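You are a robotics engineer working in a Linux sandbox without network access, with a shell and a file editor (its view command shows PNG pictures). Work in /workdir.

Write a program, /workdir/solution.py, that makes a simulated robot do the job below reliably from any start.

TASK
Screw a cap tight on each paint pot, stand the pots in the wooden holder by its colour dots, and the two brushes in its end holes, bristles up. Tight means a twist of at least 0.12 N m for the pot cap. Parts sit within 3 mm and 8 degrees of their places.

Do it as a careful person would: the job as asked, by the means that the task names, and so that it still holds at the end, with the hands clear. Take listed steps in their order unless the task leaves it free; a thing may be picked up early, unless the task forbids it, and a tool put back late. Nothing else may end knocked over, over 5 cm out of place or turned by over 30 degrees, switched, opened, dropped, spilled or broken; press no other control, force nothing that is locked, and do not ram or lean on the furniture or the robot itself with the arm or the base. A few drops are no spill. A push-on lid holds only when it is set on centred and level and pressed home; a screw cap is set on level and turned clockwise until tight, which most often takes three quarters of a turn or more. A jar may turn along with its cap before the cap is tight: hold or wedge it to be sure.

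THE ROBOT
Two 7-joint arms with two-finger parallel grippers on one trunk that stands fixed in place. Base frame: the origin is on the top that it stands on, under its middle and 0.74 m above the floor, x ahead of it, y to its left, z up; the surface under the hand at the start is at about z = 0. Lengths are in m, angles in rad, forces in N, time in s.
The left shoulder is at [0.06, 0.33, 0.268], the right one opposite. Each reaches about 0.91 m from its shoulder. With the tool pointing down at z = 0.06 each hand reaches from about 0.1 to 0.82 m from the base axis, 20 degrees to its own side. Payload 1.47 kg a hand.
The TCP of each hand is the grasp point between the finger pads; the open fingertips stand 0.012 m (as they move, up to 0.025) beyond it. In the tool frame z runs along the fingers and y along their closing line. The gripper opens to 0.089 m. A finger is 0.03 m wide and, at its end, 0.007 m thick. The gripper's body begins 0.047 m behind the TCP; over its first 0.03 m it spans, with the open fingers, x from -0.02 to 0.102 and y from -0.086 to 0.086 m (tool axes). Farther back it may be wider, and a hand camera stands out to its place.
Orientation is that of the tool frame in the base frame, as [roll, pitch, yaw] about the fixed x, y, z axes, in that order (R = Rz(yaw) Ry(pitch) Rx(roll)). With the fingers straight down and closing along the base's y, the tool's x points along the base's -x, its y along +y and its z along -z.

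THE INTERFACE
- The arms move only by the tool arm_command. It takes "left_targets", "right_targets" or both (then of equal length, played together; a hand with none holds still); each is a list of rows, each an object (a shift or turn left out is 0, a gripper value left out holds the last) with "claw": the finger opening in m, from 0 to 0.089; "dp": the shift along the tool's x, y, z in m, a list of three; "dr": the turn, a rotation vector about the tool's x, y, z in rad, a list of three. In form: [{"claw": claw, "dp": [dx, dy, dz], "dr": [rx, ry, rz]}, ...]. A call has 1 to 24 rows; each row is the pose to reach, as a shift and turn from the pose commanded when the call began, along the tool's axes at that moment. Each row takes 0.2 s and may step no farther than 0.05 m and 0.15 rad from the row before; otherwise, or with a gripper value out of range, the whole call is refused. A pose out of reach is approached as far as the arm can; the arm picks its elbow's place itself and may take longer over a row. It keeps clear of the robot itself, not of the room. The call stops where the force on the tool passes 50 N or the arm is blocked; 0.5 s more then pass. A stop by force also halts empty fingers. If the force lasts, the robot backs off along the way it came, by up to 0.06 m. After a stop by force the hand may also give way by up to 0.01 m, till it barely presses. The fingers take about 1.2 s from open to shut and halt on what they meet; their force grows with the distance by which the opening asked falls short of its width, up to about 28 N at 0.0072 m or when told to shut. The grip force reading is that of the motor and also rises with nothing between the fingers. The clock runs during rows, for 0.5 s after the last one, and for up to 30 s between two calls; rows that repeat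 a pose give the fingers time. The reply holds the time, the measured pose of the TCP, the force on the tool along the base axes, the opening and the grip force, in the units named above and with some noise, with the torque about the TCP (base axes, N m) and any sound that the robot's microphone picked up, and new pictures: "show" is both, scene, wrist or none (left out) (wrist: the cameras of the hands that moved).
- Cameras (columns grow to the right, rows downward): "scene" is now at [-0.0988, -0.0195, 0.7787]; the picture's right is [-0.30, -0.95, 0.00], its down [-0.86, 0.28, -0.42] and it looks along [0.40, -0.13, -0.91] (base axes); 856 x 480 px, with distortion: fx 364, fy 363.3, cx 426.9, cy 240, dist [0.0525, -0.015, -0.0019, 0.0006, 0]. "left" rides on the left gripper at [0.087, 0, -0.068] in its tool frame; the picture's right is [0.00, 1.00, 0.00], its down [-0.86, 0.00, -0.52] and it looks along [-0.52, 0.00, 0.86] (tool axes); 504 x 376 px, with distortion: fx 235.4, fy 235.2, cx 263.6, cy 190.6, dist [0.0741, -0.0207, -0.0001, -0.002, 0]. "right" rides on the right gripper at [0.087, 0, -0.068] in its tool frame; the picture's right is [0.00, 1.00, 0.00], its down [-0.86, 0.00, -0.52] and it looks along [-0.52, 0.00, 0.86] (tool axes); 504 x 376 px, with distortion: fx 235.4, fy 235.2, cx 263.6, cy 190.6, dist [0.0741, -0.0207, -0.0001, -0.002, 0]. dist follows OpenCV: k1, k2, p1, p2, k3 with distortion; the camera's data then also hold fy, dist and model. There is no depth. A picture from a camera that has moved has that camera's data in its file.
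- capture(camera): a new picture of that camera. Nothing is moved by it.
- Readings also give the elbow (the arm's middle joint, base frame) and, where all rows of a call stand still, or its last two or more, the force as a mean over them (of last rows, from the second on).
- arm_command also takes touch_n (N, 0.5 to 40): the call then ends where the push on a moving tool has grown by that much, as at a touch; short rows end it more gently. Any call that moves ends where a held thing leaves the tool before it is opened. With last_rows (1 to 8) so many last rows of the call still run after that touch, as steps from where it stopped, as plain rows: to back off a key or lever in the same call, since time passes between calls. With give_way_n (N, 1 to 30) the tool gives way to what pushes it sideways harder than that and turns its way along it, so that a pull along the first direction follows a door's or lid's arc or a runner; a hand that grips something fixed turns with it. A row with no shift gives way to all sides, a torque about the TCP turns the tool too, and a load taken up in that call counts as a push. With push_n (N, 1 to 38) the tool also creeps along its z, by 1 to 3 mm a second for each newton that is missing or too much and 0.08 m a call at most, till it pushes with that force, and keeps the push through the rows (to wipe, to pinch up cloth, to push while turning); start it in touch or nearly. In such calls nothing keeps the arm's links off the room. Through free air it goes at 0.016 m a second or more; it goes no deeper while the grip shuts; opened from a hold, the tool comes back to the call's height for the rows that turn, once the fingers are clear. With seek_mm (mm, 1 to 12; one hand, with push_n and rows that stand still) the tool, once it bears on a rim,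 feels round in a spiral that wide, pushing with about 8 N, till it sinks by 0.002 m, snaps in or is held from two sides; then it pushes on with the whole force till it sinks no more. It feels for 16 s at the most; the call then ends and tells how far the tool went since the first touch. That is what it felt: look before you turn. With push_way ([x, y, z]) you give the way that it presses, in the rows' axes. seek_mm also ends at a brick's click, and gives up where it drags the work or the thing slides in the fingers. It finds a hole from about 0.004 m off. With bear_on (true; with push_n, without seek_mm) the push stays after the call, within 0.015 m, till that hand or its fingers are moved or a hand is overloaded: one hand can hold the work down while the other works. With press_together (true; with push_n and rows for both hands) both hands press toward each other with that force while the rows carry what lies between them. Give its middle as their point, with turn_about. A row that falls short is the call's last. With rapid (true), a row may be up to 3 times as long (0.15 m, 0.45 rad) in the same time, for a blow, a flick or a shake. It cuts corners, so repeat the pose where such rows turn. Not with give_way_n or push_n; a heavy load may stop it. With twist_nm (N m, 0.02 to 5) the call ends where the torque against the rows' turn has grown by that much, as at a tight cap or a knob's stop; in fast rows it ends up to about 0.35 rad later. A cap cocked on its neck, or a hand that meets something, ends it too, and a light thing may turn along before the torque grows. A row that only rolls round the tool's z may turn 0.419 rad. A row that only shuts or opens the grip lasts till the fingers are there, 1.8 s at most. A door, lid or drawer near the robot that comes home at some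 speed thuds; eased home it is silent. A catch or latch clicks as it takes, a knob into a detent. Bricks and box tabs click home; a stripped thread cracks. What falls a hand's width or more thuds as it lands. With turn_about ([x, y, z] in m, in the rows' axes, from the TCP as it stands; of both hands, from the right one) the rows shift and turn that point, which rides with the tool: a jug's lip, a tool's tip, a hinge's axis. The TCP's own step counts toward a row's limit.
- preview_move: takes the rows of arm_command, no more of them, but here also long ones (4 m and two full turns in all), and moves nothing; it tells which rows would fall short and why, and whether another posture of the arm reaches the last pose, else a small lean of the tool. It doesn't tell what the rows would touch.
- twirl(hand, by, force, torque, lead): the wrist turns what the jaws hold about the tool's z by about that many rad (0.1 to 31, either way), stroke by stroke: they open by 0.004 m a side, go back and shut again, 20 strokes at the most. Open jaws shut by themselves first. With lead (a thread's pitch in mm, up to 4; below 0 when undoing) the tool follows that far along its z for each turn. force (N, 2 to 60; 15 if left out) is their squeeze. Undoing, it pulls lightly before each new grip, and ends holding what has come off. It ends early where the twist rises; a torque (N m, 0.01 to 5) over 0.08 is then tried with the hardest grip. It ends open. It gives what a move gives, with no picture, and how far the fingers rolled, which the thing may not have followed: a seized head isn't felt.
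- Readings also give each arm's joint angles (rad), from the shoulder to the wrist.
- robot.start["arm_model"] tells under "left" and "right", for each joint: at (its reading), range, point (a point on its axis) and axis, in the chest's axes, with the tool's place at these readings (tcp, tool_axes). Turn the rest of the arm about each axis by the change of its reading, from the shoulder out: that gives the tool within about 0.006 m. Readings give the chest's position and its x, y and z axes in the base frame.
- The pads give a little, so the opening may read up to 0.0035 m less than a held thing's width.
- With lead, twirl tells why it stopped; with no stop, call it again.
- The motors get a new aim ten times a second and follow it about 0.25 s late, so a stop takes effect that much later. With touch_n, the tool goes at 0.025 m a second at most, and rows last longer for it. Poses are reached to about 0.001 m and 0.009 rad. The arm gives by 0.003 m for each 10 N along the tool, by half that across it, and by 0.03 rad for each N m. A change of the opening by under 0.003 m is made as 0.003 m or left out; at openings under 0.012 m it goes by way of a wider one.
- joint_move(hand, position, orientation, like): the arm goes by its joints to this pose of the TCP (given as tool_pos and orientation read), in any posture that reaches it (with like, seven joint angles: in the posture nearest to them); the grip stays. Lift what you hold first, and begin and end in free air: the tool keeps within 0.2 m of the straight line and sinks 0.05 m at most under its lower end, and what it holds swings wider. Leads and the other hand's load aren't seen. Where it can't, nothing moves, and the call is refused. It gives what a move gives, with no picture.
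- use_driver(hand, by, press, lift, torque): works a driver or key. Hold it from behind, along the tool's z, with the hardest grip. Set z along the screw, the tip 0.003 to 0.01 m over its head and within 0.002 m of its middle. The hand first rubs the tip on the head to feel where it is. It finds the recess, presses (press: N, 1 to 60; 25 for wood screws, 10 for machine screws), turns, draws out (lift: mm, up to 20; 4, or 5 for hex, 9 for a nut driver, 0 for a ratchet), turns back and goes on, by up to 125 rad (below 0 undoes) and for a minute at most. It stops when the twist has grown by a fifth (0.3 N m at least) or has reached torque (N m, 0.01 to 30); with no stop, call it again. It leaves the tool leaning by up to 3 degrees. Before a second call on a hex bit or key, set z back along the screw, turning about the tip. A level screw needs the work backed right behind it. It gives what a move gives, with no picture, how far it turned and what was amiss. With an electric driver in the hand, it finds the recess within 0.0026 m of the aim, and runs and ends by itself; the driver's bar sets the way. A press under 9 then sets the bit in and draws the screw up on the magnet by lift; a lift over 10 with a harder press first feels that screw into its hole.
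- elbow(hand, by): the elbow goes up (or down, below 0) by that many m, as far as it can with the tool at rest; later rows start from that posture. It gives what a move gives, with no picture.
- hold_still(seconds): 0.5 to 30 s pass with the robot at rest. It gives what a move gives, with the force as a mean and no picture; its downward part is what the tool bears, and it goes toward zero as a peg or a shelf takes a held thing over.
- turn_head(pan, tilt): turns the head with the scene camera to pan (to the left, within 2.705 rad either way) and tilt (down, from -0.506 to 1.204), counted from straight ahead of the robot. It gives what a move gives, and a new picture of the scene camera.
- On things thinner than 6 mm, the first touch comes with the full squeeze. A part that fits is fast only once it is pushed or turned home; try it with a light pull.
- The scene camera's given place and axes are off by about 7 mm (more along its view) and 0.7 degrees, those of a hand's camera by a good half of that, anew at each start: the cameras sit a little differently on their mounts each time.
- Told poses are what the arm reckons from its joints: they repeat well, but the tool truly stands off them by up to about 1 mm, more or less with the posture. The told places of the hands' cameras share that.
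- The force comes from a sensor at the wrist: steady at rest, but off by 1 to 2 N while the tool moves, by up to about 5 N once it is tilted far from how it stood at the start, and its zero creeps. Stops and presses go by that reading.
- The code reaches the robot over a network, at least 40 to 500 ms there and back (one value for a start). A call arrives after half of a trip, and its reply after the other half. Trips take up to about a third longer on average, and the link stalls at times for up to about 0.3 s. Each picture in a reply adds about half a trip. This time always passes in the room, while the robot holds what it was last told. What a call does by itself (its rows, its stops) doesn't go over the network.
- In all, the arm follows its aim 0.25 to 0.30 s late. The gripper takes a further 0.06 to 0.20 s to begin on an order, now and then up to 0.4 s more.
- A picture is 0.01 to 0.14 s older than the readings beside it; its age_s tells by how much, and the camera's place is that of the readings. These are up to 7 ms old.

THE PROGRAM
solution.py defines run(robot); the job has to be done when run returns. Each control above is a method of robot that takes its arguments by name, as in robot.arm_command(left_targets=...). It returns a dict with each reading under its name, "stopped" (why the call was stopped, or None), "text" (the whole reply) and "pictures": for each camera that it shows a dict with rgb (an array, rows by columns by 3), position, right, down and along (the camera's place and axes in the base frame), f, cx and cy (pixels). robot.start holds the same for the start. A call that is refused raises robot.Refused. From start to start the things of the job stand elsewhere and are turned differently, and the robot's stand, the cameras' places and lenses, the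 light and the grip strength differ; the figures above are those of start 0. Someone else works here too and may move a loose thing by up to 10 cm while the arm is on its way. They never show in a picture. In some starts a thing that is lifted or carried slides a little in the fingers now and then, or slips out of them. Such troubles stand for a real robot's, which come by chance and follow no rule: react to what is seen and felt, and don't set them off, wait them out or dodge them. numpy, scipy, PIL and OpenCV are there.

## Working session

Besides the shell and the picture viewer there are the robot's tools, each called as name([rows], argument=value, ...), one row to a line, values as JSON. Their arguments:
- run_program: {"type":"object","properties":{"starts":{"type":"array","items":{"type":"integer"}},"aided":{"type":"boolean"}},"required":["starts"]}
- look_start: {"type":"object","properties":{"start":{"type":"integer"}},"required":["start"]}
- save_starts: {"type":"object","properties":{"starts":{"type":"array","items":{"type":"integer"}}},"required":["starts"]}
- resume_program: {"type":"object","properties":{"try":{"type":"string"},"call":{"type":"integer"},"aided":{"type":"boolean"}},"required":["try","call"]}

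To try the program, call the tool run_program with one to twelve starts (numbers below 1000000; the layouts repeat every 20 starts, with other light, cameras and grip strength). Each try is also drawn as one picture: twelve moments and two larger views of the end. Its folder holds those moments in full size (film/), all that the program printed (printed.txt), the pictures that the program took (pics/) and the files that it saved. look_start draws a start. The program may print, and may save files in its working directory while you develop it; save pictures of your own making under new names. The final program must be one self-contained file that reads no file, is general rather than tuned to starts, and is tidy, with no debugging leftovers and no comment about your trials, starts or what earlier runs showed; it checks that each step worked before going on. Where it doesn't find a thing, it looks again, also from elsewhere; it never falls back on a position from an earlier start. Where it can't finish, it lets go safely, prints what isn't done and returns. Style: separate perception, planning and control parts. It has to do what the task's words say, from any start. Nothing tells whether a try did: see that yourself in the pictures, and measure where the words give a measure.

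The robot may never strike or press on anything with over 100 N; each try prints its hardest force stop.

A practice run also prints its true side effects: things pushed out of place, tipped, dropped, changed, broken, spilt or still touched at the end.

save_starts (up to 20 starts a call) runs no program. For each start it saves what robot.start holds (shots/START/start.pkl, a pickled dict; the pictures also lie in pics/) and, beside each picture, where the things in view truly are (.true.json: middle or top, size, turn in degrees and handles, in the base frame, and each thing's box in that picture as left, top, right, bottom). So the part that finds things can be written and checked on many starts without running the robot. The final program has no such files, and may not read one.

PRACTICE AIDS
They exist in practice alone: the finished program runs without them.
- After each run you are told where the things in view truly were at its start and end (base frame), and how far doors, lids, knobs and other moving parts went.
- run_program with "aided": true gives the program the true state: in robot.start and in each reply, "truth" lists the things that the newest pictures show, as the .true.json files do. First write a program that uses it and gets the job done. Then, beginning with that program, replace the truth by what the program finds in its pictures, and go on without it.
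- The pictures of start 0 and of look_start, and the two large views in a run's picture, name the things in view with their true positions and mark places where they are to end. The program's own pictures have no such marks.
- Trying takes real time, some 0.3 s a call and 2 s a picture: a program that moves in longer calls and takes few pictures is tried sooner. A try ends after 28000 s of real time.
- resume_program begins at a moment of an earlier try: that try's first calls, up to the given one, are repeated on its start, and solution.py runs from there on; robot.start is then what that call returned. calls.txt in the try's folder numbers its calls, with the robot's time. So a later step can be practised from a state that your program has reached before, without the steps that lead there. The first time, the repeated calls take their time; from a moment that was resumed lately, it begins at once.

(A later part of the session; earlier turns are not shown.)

```bash
cd /workdir && cat src/e_world.py src/f_chain.py
```

```text
@dataclass(eq=False)
class Thing:
    """A cap, a brush, or a pot, which goes by the name of its paint."""
    name: str
    pose: Pose = None
    stage: Stage = None

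    def __str__(self):
        return f"{self.name} pot" if self.name in PAINTS else self.name

    @property
    def shape(self):
        return POTS[self.name, self.stage] if self.name in PAINTS else CAP if self.name == "cap" else BRUSH

    @property
    def foot(self):
        return self.pose.pos - self.shape.length / 2 * self.pose.z

    @property
    def solid(self):
        return Solid(self.pose, (self.shape.radius, self.shape.radius, self.shape.length / 2), cylinder=True)

    def restage(self, stage):
        foot, self.stage = self.foot, stage
        self.pose = self.pose.shifted(foot - self.foot)


@dataclass
class Seat:
    """A place to stand a thing: where its foot goes, in the frame of the host, and how far under the rim that is."""
    host: object
    foot: np.ndarray
    depth: float = 0.0

    @staticmethod
    def in_holder(holder, hole):
        return Seat(holder, hole - HOLE_DEPTH * UP, HOLE_DEPTH)

    @staticmethod
    def on_pot(pot):
        return Seat(pot, (pot.shape.length / 2 - NECK_DEPTH) * UP, NECK_DEPTH)

    def pose_for(self, shape):
        return level_pose(*self.host.pose.place(self.foot) + shape.length / 2 * UP)

    def holds(self, thing):
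        return norm(thing.foot - self.host.pose.place(self.foot)) < 0.003 and thing.pose.tilt < math.radians(7)


def colour_spots(view, colour, grid):
    """The points of a level grid round which the picture shows the most of a colour, best first."""
    image = cv2.GaussianBlur(view.like(colour, grid) * view.shows(grid).astype(np.float32), (0, 0), 1.5)
    peaks = (image == cv2.dilate(image, np.ones((9, 9)))) & (image > 0.4)
    return grid[peaks][np.argsort(-image[peaks])][:12]


def likely_pose(views, view, shape, spot):
    """The way of standing or lying near a spot in one picture that the colours agree with best; None if none."""
    steps = np.arange(-0.015, 0.016, 0.003)
    standing = [level_pose(x, y, 0.0) for x, y in itertools.product(steps, steps)]
    lying = [Pose.along(along * way + across * np.cross(UP, way), way)
             for way in spokes(48 if shape is BRUSH else 16) for across in (-0.004, 0.0, 0.004)
             for along in np.arange(-0.4 * shape.length, 0.4 * shape.length, 0.006)]
    guesses = []
    for poses, bonus in ((standing, 0.05), (lying, 0.0)):
        lowest = shape.reach_down(poses[0].z)
        centres, axes = stacked(poses)
        centres += view.slide(spot, MAT_TOP + lowest + 0.004)
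        match = shape.match(view, centres, axes)[0]
        if match.max() > 0.45:
            best = match.argmax()
            heights = lowest + np.arange(0.0, 0.06, 0.003)
            poses = [Pose(centre, axes[best]) for centre in view.slide(centres[best], heights)]
            guesses += zip(shape.agreement(views, poses) + bonus - 0.5 * heights, poses)
    return max(guesses, key=lambda guess: guess[0])[1] if guesses else None


class World:
    """What is known about the kit."""

    def __init__(self):
        self.mat = self.holder = None
        self.things = []
        self.rests = []          # the blocks on which the brushes lay

    def named(self, name):
        return [thing for thing in self.things if thing.name == name]

    def missing(self):
        capped = sum(bool(thing.stage) for thing in self.things)
        return len(self.things) + capped < 2 * len(PAINTS) + len(END_HOLES)

    def solids(self, without=()):
        """Everything that stands on the mat and the table."""
        return [item.solid for item in (self.holder, *self.things) if item not in without] + [self.mat.leaflet]

    def floor_under(self, point):
        if self.holder.solid.distance(at_height(point, MAT_TOP)) < 1e-4:
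            holes = self.holder.pose.place(np.r_[SOCKETS, END_HOLES])
            return HOLDER_TOP - HOLE_DEPTH * any(apart(point, hole) < 0.004 for hole in holes)
        return MAT_TOP * (self.mat.solid.distance(at_height(point, 0.0)) < 0)

    def take_stock(self, views):
        """Finds all pots, brushes and loose caps anew."""
        self.things = []
        for paint in PAINTS:
            self._find(views, [Thing(paint, stage=stage) for stage in Stage], paint, 1, SOCKETS)
        self._find(views, [Thing("brush")], "green", len(END_HOLES), END_HOLES)
        self._find(views, [Thing("cap")], "cap", len(PAINTS) - sum(bool(t.stage) for t in self.things), [])
        self.rests = self.rests or [
            Solid(level_pose(*at_height(brush.foot + along * brush.pose.z, 0.013), azimuth_of(brush.pose.z)),
                  (0.004, 0.014, 0.013))
            for brush in self.named("brush") if 0.02 < brush.pose.pos[2] < 0.03 for along in (0.012, 0.095)]

    def _find(self, views, kinds, colour, count, holes):
        """Adds up to `count` things, each of one of these kinds, in or out of their holes."""
        views = [view.among(self.solids()) for view in views]
        grid = self.mat.pose.place(level_grid((-0.45, MAT_SIZE[0] / 2), (-0.45, 0.45), 0.013, 0.003))
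        found = []

        def consider(guesses):
            trials = [(*self._judge(views, kind.shape, pose), kind) for kind, pose in guesses if pose]
            if trials:
                merit, pose, kind = max(trials, key=lambda trial: trial[0])
                found.append((merit, Thing(kind.name, pose, kind.stage)))

        for hole in holes:
            consider((kind, Seat.in_holder(self.holder, hole).pose_for(kind.shape)) for kind in kinds)
        for view in views:
            for spot in colour_spots(view, colour, grid):
                if not any(merit > 0.6 and thing.solid.distance(view.slide(spot, np.arange(0, 0.16, 0.004))).min() < 0.004
                           for merit, thing in found):
                    consider((kind, likely_pose(views, view, kind.shape, spot)) for kind in kinds)
        for merit, thing in sorted(found, key=lambda item: -item[0]):
            if merit > 0.45 and len(self.named(thing.name)) < count and all(
                    other.solid.distance(thing.pose.pos) > 0.004 for other in self.things):
                self.things.append(thing)

    def _judge(self, views, shape, guess):
        """Fits a shape near a guess; returns how well it explains the pictures, and its pose."""
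        showing = [view for view in views if shape.match(view, *stacked([guess]))[0][0] > 0.35]
        if not showing or shape.agreement(views, [guess])[0] < 0.45:
            return 0.0, guess
        pose, fit = shape.fit(showing, guess, 0.004, 0.2)
        if shape is CAP and fit.support < 0.8:
            tilted = [shape.fit(showing, guess.turned(0.45 * axis), 0.004, 0.2) for axis in spokes(5)]
            pose, fit = max([(pose, fit)] + tilted, key=lambda trial: trial[1].support)
        level = self.floor_under(pose.pos) + shape.length / 2
        if pose.tilt < 0.15 and abs(pose.pos[2] - level) < 0.004:
            flat = shape.fit(showing, level_pose(*showing[0].slide(pose.pos, level)), (0.002, 0.002, 0.0), 0.0)
            if flat[1].support > fit.support - 0.08:
                pose, fit = flat
        return math.sqrt(fit.support * shape.agreement(views, [pose])[0]), pose

    def track(self, view, item, screens=()):
        """Measures the holder or a thing anew in a close picture, near where it was."""
        view = view.among([*self.solids(without=[item]), *screens])
        if item is self.holder:
            if item.refit([view], 0.003) < 0.5:
                raise Setback("the holder is not where it was")
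            return
        steps = np.arange(-0.012, 0.013, 0.002)
        shifts = np.array([(x, y, 0.0) for x, y in itertools.product(steps, steps)])
        match = item.shape.match(view, *stacked([item.pose.shifted(shift) for shift in shifts]))[0]
        guess = item.pose.shifted(shifts[np.argmax(match - 8 * np.linalg.norm(shifts, axis=1))])
        merit, pose = self._judge([view], item.shape, guess)
        if merit < 0.5:
            raise Setback(f"the {item} is not where it was")
        item.pose = pose


def grip_in_view(view, shape, grip):
    """The pose in the tool's frame of the thing between the fingers, near where it was; None if it is not seen."""
    slides = np.arange(-0.015, 0.016, 0.003)
    pivot = grip.pos + shape.held.mean() * grip.z
    grips = [grip.turned(angle * Y, pivot).shifted([x, 0.0, z])
             for x, z, angle in itertools.product(slides, slides, np.arange(-0.45, 0.46, 0.15))]
    match = shape.match(view, *stacked([view.tool @ other for other in grips]))[0]
    trials = []
    for start, bonus in ((grip, 0.05), (grips[match.argmax()], 0.0)):
        pose, fit = shape.fit([view], view.tool @ start, (0.003, 0.0004, 0.003), (0.015, 0.1, 0.015), view.tool.axes)
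        trials.append((math.sqrt(fit.support * shape.agreement([view], [pose])[0]) + bonus, pose))
    merit, pose = max(trials, key=lambda trial: trial[0])
    return view.tool.inverse() @ pose if merit > 0.45 else None


# ======================================================================================
# Planning
# ======================================================================================

OUTWARD = {"left": 1, "right": -1}
OTHER = {"left": "right", "right": "left"}
# The part of each joint's range that plans use, and the zone at its ends that they shun.
JOINT_LOW = np.array([-2.8, -1.3, -2.8, 0.9, -2.8, -0.6, -2.8])
JOINT_HIGH = np.array([2.8, 1.5, 2.8, 3.06, 2.8, 2.8, 2.8])
JOINT_SHUN = np.array([0.5, 0.4, 0.5, 0.4, 0.5, 0.8, 0.6])
HEAD_POST = [Solid(level_pose(0, 0, 0.04), (0.057, 0.057, 0.045), cylinder=True),
             Solid(level_pose(-0.03, 0, 0.098), (0.11, 0.032, 0.018)),
             Solid(level_pose(0, 0, 0.45), (0.045, 0.045, 0.35), cylinder=True)]
WALL_BESIDE_MAT = 0.33      # on the right there is a wall, on the left a neighbour's low things
HAND_BODY = np.array([(0.0, y, -0.072, 0.03) for y in (-0.058, -0.03, 0.0, 0.03, 0.058)]
                     + [(0.05, 0.0, -0.08, 0.033), (0.085, 0.0, -0.078, 0.033)]
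                     + [(0.0, 0.0, z, 0.055) for z in (-0.11, -0.15, -0.2, -0.25)])
FINGERS_BULK = np.array([(0.0, y, z, 0.025) for y in (-0.035, 0.035) for z in (-0.03, 0.0)])


def hand_spheres(opening):
    """The hand as spheres (x, y, z, radius) in the tool's frame; the fingers are points."""
    fingers = [(x, side * (opening / 2 + out), fingertip(opening) - behind, 0.0)
               for side in (1, -1) for behind in (0.0, 0.012, 0.024, 0.04, 0.06)
               for out in (0.0, finger_thickness(behind)) for x in np.linspace(-1, 1, 5) * FINGER_HALF_WIDTH]
    return np.r_[fingers, HAND_BODY]


def load_spheres(shape, grip):
    heights = np.linspace(-0.5, 0.5, 2 + int(shape.length / 0.02)) * shape.length
    points = (heights[:, None, None] * UP + shape.radius * spokes(10)).reshape(-1, 3)
    return np.c_[grip.place(points), np.zeros(len(points))]


class Chain:
    """The kinematics of one arm; all methods work on many postures at once."""

    def __init__(self, start, side):
        model = start["arm_model"][side]
        chest = Pose(np.array(start["chest position"]), np.array(start["chest axes"]).T)
        self.zero = np.array(model["at"])
        self.pivots = chest.place(np.array(model["point"]))
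        self.spindles = unit(np.array(model["axis"]) @ chest.axes.T)
        self.tool = chest @ Pose(np.array(model["tcp"]), np.array(model["tool_axes"]).T)
        self.shoulder = self.pivots[0]
        self.column = [Solid(level_pose(*at_height(self.shoulder, height / 2)), (radius, radius, height / 2), True)
                       for radius, height in ((0.066, 0.02), (0.056, 0.33))]

    def forward(self, joints):
        """The tool's positions and axes, and a point on and the direction of each joint's axis."""
        shift, spin = np.zeros((len(joints), 3)), np.tile(np.eye(3), (len(joints), 1, 1))
        pivots, spindles = [], []
        for pivot, spindle, angles in zip(self.pivots, self.spindles, (joints - self.zero).T):
            pivots.append(spin @ pivot + shift)
            spindles.append(spin @ spindle)
            spin = spin @ Rotation.from_rotvec(np.outer(angles, spindle)).as_matrix()
            shift = pivots[-1] - spin @ pivot
        return spin @ self.tool.pos + shift, spin @ self.tool.axes, np.stack(pivots, 1), np.stack(spindles, 1)

    def solve(self, tools, seeds, free_elbow=False):
        """The joint angles near the seeds for these tool poses, and which of them were reached."""
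        pos, axes = stacked(tools)
        joints = np.array(seeds, float)
        for _ in range(30):
            at, facing, pivots, spindles = self.forward(joints)
            miss = np.c_[pos - at, 0.15 * np.cross(facing, axes, axis=1).sum(2)]
            reached = (np.linalg.norm(miss, axis=1) < 1e-4) & (np.sum(facing * axes, (1, 2)) > 2)
            if reached.all():
                break
            rates = np.concatenate([np.cross(spindles, at[:, None] - pivots), 0.3 * spindles], 2)
            rates[:, 2] *= free_elbow
            step = (rates @ np.linalg.solve(rates.transpose(0, 2, 1) @ rates + 1e-4 * np.eye(6), miss[..., None]))[..., 0]
            joints += step / np.maximum(np.abs(step).max(1, keepdims=True) / 0.4, 1)
        return joints, reached

    def posture(self, tools):
        """For each tool pose the easiest posture with the elbow up, and its strain (infinite if there is none)."""
        pos, axes = stacked(tools)
        wrist = pos - 0.25 * axes[:, :, 2] - self.shoulder
        trials = []
        for forearm_roll in (0.0, 1.7, -1.7) if np.min(-axes[:, 2, 2]) < 0.8 else (0.0,):
            seeds = np.tile([0.0, 0.0, 0.0, 2.3, forearm_roll, 1.0, 0.0], (len(tools), 1))
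            seeds[:, 0] = self.spindles[0, 2] * np.arctan2(wrist[:, 1], wrist[:, 0])
            _, facing, _, spindles = self.forward(seeds)
            sine = np.einsum("nij,ni->n", np.cross(facing[:, :, :2], axes[:, :, :2], axis=1), spindles[:, 6])
            seeds[:, 6] = np.arctan2(sine, np.sum(facing[:, :, :2] * axes[:, :, :2], (1, 2)))
            joints, reached = self.solve(tools, seeds)
            joints = wrap(joints)
            trials.append((joints, np.where(reached, self.strain(joints), np.inf)))
        joints, strain = (np.array(part) for part in zip(*trials))
        best = strain.argmin(0), range(len(tools))
        return joints[best], strain[best]

    @staticmethod
    def strain(joints):
        margin = np.minimum(joints - JOINT_LOW, JOINT_HIGH - joints)
        strain = np.sum(ramp(margin, JOINT_SHUN, 0.0) ** 2, -1) + 0.05 * np.abs(joints[..., 4])
        return np.where(margin.min(-1) > 0, strain, np.inf)

    def spheres(self, joints, on_tool):
        """Centres and radii of spheres that cover the hand, the forearm and, as the last five, the upper arm."""
        pos, axes, pivots, spindles = self.forward(joints)
        shoulder, elbow, wrist = pivots[:, 1], pivots[:, 3], pivots[:, 5]
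        links = ([wrist + share * (elbow - wrist) for share in (0.0, 0.25, 0.5, 0.75, 1.0)]
                 + [shoulder + share * (pivots[:, 2] - shoulder) for share in (0.3, 0.6, 0.9)]
                 + [shoulder + side * 0.05 * spindles[:, 1] for side in (1, -1)])
        centres = np.concatenate([pos[:, None] + on_tool[:, :3] @ axes.transpose(0, 2, 1), np.stack(links, 1)], 1)
        return centres, np.r_[on_tool[:, 3], np.full(len(links), 0.062)]
```

```bash
cd /workdir && cat src/g_plan.py src/h_arm.py
```

```text
@dataclass(eq=False)
class Reach:
    """A tool pose that one arm can take."""
    side: str
    tool: Pose
    joints: np.ndarray
    cost: float
    opening: float
    sweep: float = 0.0       # how far the hand can turn clockwise from there


def cheapest(reaches, what):
    best = min(reaches, key=lambda reach: reach.cost, default=None)
    if best is None or not np.isfinite(best.cost):
        raise Setback(f"there is no way to {what}")
    return best


def raised(pose, height):
    """The pose, lifted to a height if it is lower."""
    return pose.shifted(max(0.0, height - pose.pos[2]) * UP)


class Planner:
    """Chooses hands, grasps and paths. It reads the world and the arms' readings, and moves nothing."""

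    def __init__(self, start, world, arms):
        self.world, self.arms = world, arms
        self.chains = {side: Chain(start, side) for side in arms}
        self.parks = {side: self._park(side) for side in arms}
        self.failed = []         # reaches that were tried in vain

    def _park(self, side):
        bearing = 0.2 * OUTWARD[side]
        tool = Pose(at_height(self.chains[side].shoulder + 0.3 * heading(bearing), 0.25), hand_axes(bearing))
        return Reach(side, tool, self.chains[side].posture([tool])[0][0], 0.0, WIDE_OPEN)

    # ----- clearances

    def ground_gap(self, points):
        return np.minimum(points[..., 2], self.world.mat.solid.distance(points))

    def gaps(self, side, joints, on_tool, other_joints, without=()):
        """For each posture: the least gap to the ground, and the least gap to anything else."""
        centres, radii = self.chains[side].spheres(joints, on_tool)
        world, other = self.world, self.chains[OTHER[side]]
        if world.mat is None:
            return np.full((2, len(joints)), 1.0)
        gap = np.full(centres.shape[:2], 1.0)
        for solid in world.solids(without) + world.rests + HEAD_POST + other.column:
            gap = np.minimum(gap, solid.distance(centres))
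        x, y, z = np.moveaxis(world.mat.pose.local(centres), -1, 0)
        beside = MAT_SIZE[1] / 2 + WALL_BESIDE_MAT
        gap = np.minimum.reduce([gap, MAT_SIZE[0] / 2 - x, y + beside, np.maximum(beside - y, z - 0.15)])
        (others,), other_radii = other.spheres(other_joints[None], np.r_[HAND_BODY, FINGERS_BULK])
        for centre, radius in zip(others, other_radii):
            gap = np.minimum(gap, np.linalg.norm(centres - centre, axis=-1) - radius)
        hand = slice(len(on_tool))
        for solid in self.chains[side].column:
            gap[:, hand] = np.minimum(gap[:, hand], solid.distance(centres[:, hand]))
        for index in range(-5, 0):
            to_link = np.linalg.norm(centres[:, hand] - centres[:, [index]], axis=-1) - radii[index]
            gap[:, hand] = np.minimum(gap[:, hand], to_link)
        return (self.ground_gap(centres) - radii).min(1), (gap - radii).min(1)

    def appraise(self, side, tools, opening, without=(), rise=0.1):
        """A Reach for each tool pose that is entered from `rise` above; the other arm is taken to be parked."""
        chain, hand = self.chains[side], hand_spheres(opening)
        joints, cost = chain.posture(tools)
        for share in (0.0, 0.25, 1.0):
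            live = np.flatnonzero(np.isfinite(cost))
            if len(live):
                above, reached = chain.solve([tools[i].shifted(share * rise * UP) for i in live], joints[live])
                ground, gap = self.gaps(side, above, hand, self.parks[OTHER[side]].joints, without)
                free = reached & np.isfinite(chain.strain(above)) & (ground > 0.001) & (gap > 0.001)
                cost[live] += np.where(free, 0.7 * ramp(gap, 0.012, 0.0) ** 2, np.inf)
        cost += 0.03 * np.abs(joints - self.arms[side].joints).sum(1)
        for old in self.failed:
            pos, axes = stacked(tools)
            alike = ramp(np.sum(axes * old.tool.axes, (1, 2)), 2.2, 3.0) * (np.linalg.norm(pos - old.tool.pos, axis=1) < 0.03)
            cost += (old.side == side) * 0.8 * alike
        return [Reach(side, tool, angles, price + (math.pi - tool.tilt), opening)
                for tool, angles, price in zip(tools, joints, cost)]

    # ----- taking and placing

    def grasps(self, thing):
        """Ways to take a thing: (lean against its axis, tool pose, cost of the hold)."""
        shape, tip = thing.shape, fingertip(thing.shape.width)
        frame = Pose.along(thing.pose.pos + shape.held.mean() * thing.pose.z, thing.pose.z)
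        contacts = np.array([(x, 0.0, tip - depth) for x in (0.0, 0.008, -0.008)
                             for depth in (0.009, 0.007, 0.0045, 0.003, 0.0015)])
        tips = np.array([(x, side * (shape.width / 2 + out), tip) for side in (1, -1) for out in (0.0, 0.013)
                         for x in np.linspace(-1, 1, 7) * FINGER_HALF_WIDTH])
        band = np.arange(*(shape.held - shape.held.mean()), 0.0005)
        for lean in np.radians((65, 75) if shape is BRUSH else (0, 15, -15, 30, -30, 45, -45, 60)):
            line = contacts[:, None] + band[:, None] * hand_axes(0.0, lean)[2]
            on_pad = 0.0005 * np.sum((line[..., 2] < tip) & (np.abs(line[..., 0]) < 0.0135), 1)
            weakness = 2 * ramp(on_pad, 0.013, 0.0) + 40 * np.abs(contacts[:, 0]) + 10 * (contacts[:, 2] - contacts[0, 2])
            for azimuth in np.radians(range(0, 360, 15)):
                axes = frame.axes @ hand_axes(azimuth, lean)
                if axes[2, 2] > -math.cos(math.radians(50)) or abs(axes[2, 1]) > 0.55:
                    continue
                origins = frame.pos - contacts @ axes.T
                points = origins[:, None] + tips @ axes.T
                gap = np.minimum(self.ground_gap(points), self.world.holder.solid.distance(points)).min(1)
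                costs = np.where((gap > 0.0015) & (on_pad > 0.004), weakness, np.inf)
                if np.isfinite(costs.min()):
                    yield lean, Pose(origins[costs.argmin()], axes), costs.min()

    def placings(self, side, shape, grip, seat):
        """Reaches that stand a thing, held so, on a seat."""
        target = seat.pose_for(shape).shifted(0.004 * UP * (seat.depth == 0))
        tools = [target.turned(yaw * UP) @ grip.inverse() for yaw in np.radians(range(0, 360, 15))]
        without = [seat.host] if isinstance(seat.host, Thing) else []
        return self.appraise(side, tools, shape.width + 0.012, without)

    def transfer(self, thing, seat):
        """The best Reach to take a thing with, so that the same hand can stand it on a seat."""
        grasps = list(self.grasps(thing))
        choices = []
        for side, spare in itertools.product(self.arms if grasps else (), (0.018, 0.009)):
            picks = self.appraise(side, [tool for _, tool, _ in grasps], thing.shape.width + spare, [thing])
            places = {}
            for (lean, tool, weakness), pick in zip(grasps, picks):
                if np.isfinite(pick.cost):
                    if lean not in places:
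                        places[lean] = self.placings(side, thing.shape, tool.inverse() @ thing.pose, seat)
                    pick.cost += weakness + 0.4 * (spare < 0.01) + min(
                        place.cost + 0.08 * abs(place.joints[6] - pick.joints[6]) for place in places[lean])
                    choices.append(pick)
        return cheapest(choices, f"move the {thing}")

    def free_seat(self):
        """A place on the mat with room round it, that both hands reach."""
        mat = self.world.mat
        spots = level_grid((0.035 - MAT_SIZE[0] / 2, mat.leaflet_foot), (-0.24, 0.24), 0.0, 0.01).reshape(-1, 3)
        points = mat.pose.place(spots + 0.01 * UP)
        room = np.min([solid.distance(points) for solid in self.world.solids() + self.world.rests], 0)
        awkward = sum(np.abs(np.linalg.norm((points - chain.shoulder)[:, :2], axis=1) - 0.42) for chain in self.chains.values())
        return Seat(mat, spots[np.argmax(np.minimum(room, 0.06) - 0.1 * awkward)])

    # ----- screwing

    def windings(self, side, pos, without, longest):
        """Reaches from which a hand, fingers down round a cap at `pos`, can turn clockwise."""
        step = math.radians(10)
        ring = self.appraise(side, [Pose(pos, hand_axes(-step * i)) for i in range(36)], CAP.width + 0.008, without)
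        for first, start in enumerate(ring):
            worst = start.cost
            for count in range(1, int(longest / step) + 1):
                last, now = ring[(first + count - 1) % 36], ring[(first + count) % 36]
                worst = max(worst, now.cost)
                if not np.isfinite(worst) or abs(now.joints[6] - last.joints[6]) > 1:
                    break
                cost = worst + 0.2 * start.cost + longest / (count * step)
                yield Reach(side, start.tool, start.joints, cost, start.opening, count * step)

    def screwing(self, pot):
        """The best Reach to screw down the cap of a standing pot from."""
        pos = pot.pose.pos + (pot.shape.held[0] - 0.002 + fingertip(CAP.width)) * UP
        return cheapest([reach for side in self.arms for reach in self.windings(side, pos, [pot], 3.3)],
                        f"turn the cap of the {pot}")

    def vise(self, side, pot, grip):
        """Where one hand holds a pot by its cap, in the air, so that the other can take its body from the side."""
        for height in (0.16, 0.19, 0.22):
            foot = np.array([0.27, 0.05 * OUTWARD[side], height])
            if np.isfinite(self.steadying(OTHER[side], foot, 0.0).cost):
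                pos = foot + (grip.pos[2] + pot.shape.length / 2) * UP
                return cheapest(self.windings(side, pos, [], 1.6), f"hold up the {pot}")
        raise Setback(f"there is no room to tighten the {pot}")

    def steadying(self, side, foot, back):
        """The Reach that takes a pot's body from the side, below the other hand's fingers, or stands `back` from it."""
        axes = hand_axes(OUTWARD[side] * math.pi / 2, math.radians(-80))
        tool = Pose(foot + 0.010 * UP - (0.012 + back) * axes[:, 2], axes)
        return self.appraise(side, [tool], 0.06, rise=0.0)[0]

    # ----- looking and travelling

    def viewpoint(self, side, point, azimuth):
        """The Reach, fingers down over a point, with the camera as near to an azimuth as can be; None if there is none."""
        offsets = (0.0, 0.3, -0.3, 0.6, -0.6)
        reaches = self.appraise(side, [Pose(point, hand_axes(azimuth + offset)) for offset in offsets], WIDE_OPEN, rise=0.02)
        return next((reach for reach in reaches if reach.cost < 1.5), None)

    def route(self, side, goal, goal_joints, lowest):
        """A clear path that rises to at least `lowest`, swings over, and comes down to the goal.

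        Returns the poses of the swing and the joint angles at its end.
        """
        arm, chain = self.arms[side], self.chains[side]
        on_tool = hand_spheres(arm.opening)
        if arm.load:
            on_tool = np.r_[on_tool, load_spheres(arm.load.thing.shape, arm.load.grip)]
        start, end = chain.solve([arm.tool, goal], [arm.joints, goal_joints])[0]
        trials = []
        for height in [lowest] + [height for height in np.arange(0.11, 0.36, 0.03) if height > lowest]:
            (first,), up = chain.solve([raised(arm.tool, height)], [arm.joints], free_elbow=True)
            (last,), over = chain.solve([raised(goal, height)], [end])
            swing_joints = np.linspace(first, last, 2 + int(np.abs(last - first).sum() / 0.05))
            path = np.r_[np.linspace(start, first, 6), swing_joints, np.linspace(last, end, 6)]
            gap = np.minimum(*self.gaps(side, path, on_tool, self.arms[OTHER[side]].joints))
            if up and over:
                trials.append((gap.min() - min(0.012, gap[0], gap[-1]), gap.min(), swing_joints))
                if trials[-1][0] > -0.001:
                    break
        want, gap, swing_joints = max(trials, key=lambda trial: trial[0], default=(-1.0, -1.0, None))
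        if want < -0.001 and gap < 0.002:
            raise Setback("there is no clear path")
        return [Pose(*pose) for pose in zip(*chain.forward(swing_joints)[:2])], swing_joints[-1]


# ======================================================================================
# Control
# ======================================================================================


@dataclass
class Load:
    """A thing in a hand: its pose in the tool's frame, and the Reach with which it was taken."""
    thing: Thing
    grip: Pose
    origin: Reach


def between(a, b, share):
    return Pose(a.pos + share * (b.pos - a.pos), turn(share * turn_of(b.axes @ a.axes.T)) @ a.axes)


def turn_between(a, b):
    return norm(turn_of(b.axes @ a.axes.T))


def rows_along(poses, step, angle=0.13):
    """Evenly spaced poses along a path, without its first."""
    rows = [max(norm(b.pos - a.pos) / step, turn_between(a, b) / angle) + 1e-9 for a, b in zip(poses, poses[1:])]
    marks = np.r_[0.0, np.cumsum(rows)]
    places = np.interp(np.linspace(0, marks[-1], math.ceil(marks[-1]) + 1)[1:], marks, range(len(poses)))
    legs = np.minimum(places.astype(int), len(poses) - 2)
    return [between(poses[leg], poses[leg + 1], place - leg) for leg, place in zip(legs, places)]


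class Rig:
    """The robot's controls and its latest readings."""

    def __init__(self, robot):
        self.robot, self.reading = robot, robot.start
        self.arms = {side: Arm(self, side) for side in OUTWARD}
        self.scene_mount = np.zeros(6)

    def call(self, control, **arguments):
        try:
            reply = getattr(self.robot, control)(**arguments)
        except self.robot.Refused as refusal:
            raise Setback(f"{control} was refused: {refusal}") from refusal
        if "left_tool_pos" in reply:
            self.reading = reply
        return reply

    def look(self):
        return View(self.call("capture", camera="scene")["pictures"]["scene"], self.scene_mount)


class Arm:
    """One arm with its hand and camera. `aim` is the pose last commanded."""

    def __init__(self, rig, side):
        self.rig, self.side = rig, side
        self.aim = self.tool
        self.load = None
        self.mount = np.zeros(6)
        self._tool_from_camera = self._camera(rig.reading["pictures"][side]).inverse() @ self.tool

    def _read(self, name):
        return np.array(self.rig.reading[f"{self.side}_{name}"], float)

    @staticmethod
    def _camera(picture):
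        axes = Rotation.from_matrix(np.array([picture[k] for k in ("right", "down", "along")]).T).as_matrix()
        return Pose(np.array(picture["position"], float), axes)

    @property
    def tool(self):
        return Pose(self._read("tool_pos"), Rotation.from_euler("xyz", self._read("orientation")).as_matrix())

    @property
    def joints(self):
        return self._read("joint angles")

    @property
    def opening(self):
        return float(self._read("grip_width"))

    @property
    def twist(self):
        return float(self._read("moment")[2])

    def look(self):
        picture = self.rig.call("capture", camera=self.side)["pictures"][self.side]
        return View(picture, self.mount, self._camera(picture) @ self._tool_from_camera, self.opening)

    def command(self, rows, **options):
        return self.rig.call("arm_command", **{f"{self.side}_targets": rows}, **options)

    def follow(self, poses, **options):
        """Plays poses, one a row. Returns False if a touch or a twist, asked for in the options, ended it."""
        while poses:
            count = 1 + sum(1 for _ in itertools.takewhile(lambda pose: turn_between(self.aim, pose) < 2.9, poses[1:24]))
            steps = [self.aim.inverse() @ pose for pose in poses[:count]]
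            reply = self.command([{"dp": step.pos.tolist(), "dr": turn_of(step.axes).tolist()} for step in steps], **options)
            self.aim, poses = poses[count - 1], poses[count:]
            if not self._arrived(reply, bool(options)):
                return False
        return True

    def _arrived(self, reply, may_stop):
        stopped = reply["stopped"]
        short = "out of reach" in reply["text"] or norm(self.tool.pos - self.aim.pos) > 0.012
        if stopped or short:
            self.aim = self.tool
        if self.load and ("left the tool" in (stopped or "") or not self.holds(self.load.thing.shape)):
            raise Setback(f"the {self.load.thing} slipped out of the fingers")
        if (stopped and not may_stop) or (short and not stopped):
            raise Setback(f"the {self.side} arm did not get there: {stopped or 'out of reach'}")
        return not stopped

    def move(self, *poses, step=0.035, **options):
        """Goes along straight lines."""
        return self.follow(rows_along([self.aim, *poses], step), **options)

    def corrected(self, goal):
        """The aim that brings the tool to a goal if it stays as far off its aim as it is now."""
        return goal @ (self.tool.inverse() @ self.aim)

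    def jump(self, goal, joints):
        """Goes by the joints, into this posture."""
        reply = self.rig.call("joint_move", hand=self.side, position=goal.pos.tolist(), like=joints.tolist(),
                              orientation=Rotation.from_matrix(goal.axes).as_euler("xyz").tolist())
        self.aim = goal
        self._arrived(reply, False)

    def open(self, opening):
        self.load = None
        if abs(self.opening - opening) > 0.002:
            self.command([{"claw": float(min(opening, WIDE_OPEN))}])

    def holds(self, shape):
        return -0.0035 < self.opening - shape.width < 0.002

    def clasp(self, shape):
        self.command([{"claw": 0.0}])
        if self.opening > shape.width + 0.002:
            self.command([{}, {}])
        if not self.holds(shape):
            raise Setback(f"the {self.side} fingers shut to {self.opening:.4f} m, not on what was meant")
```

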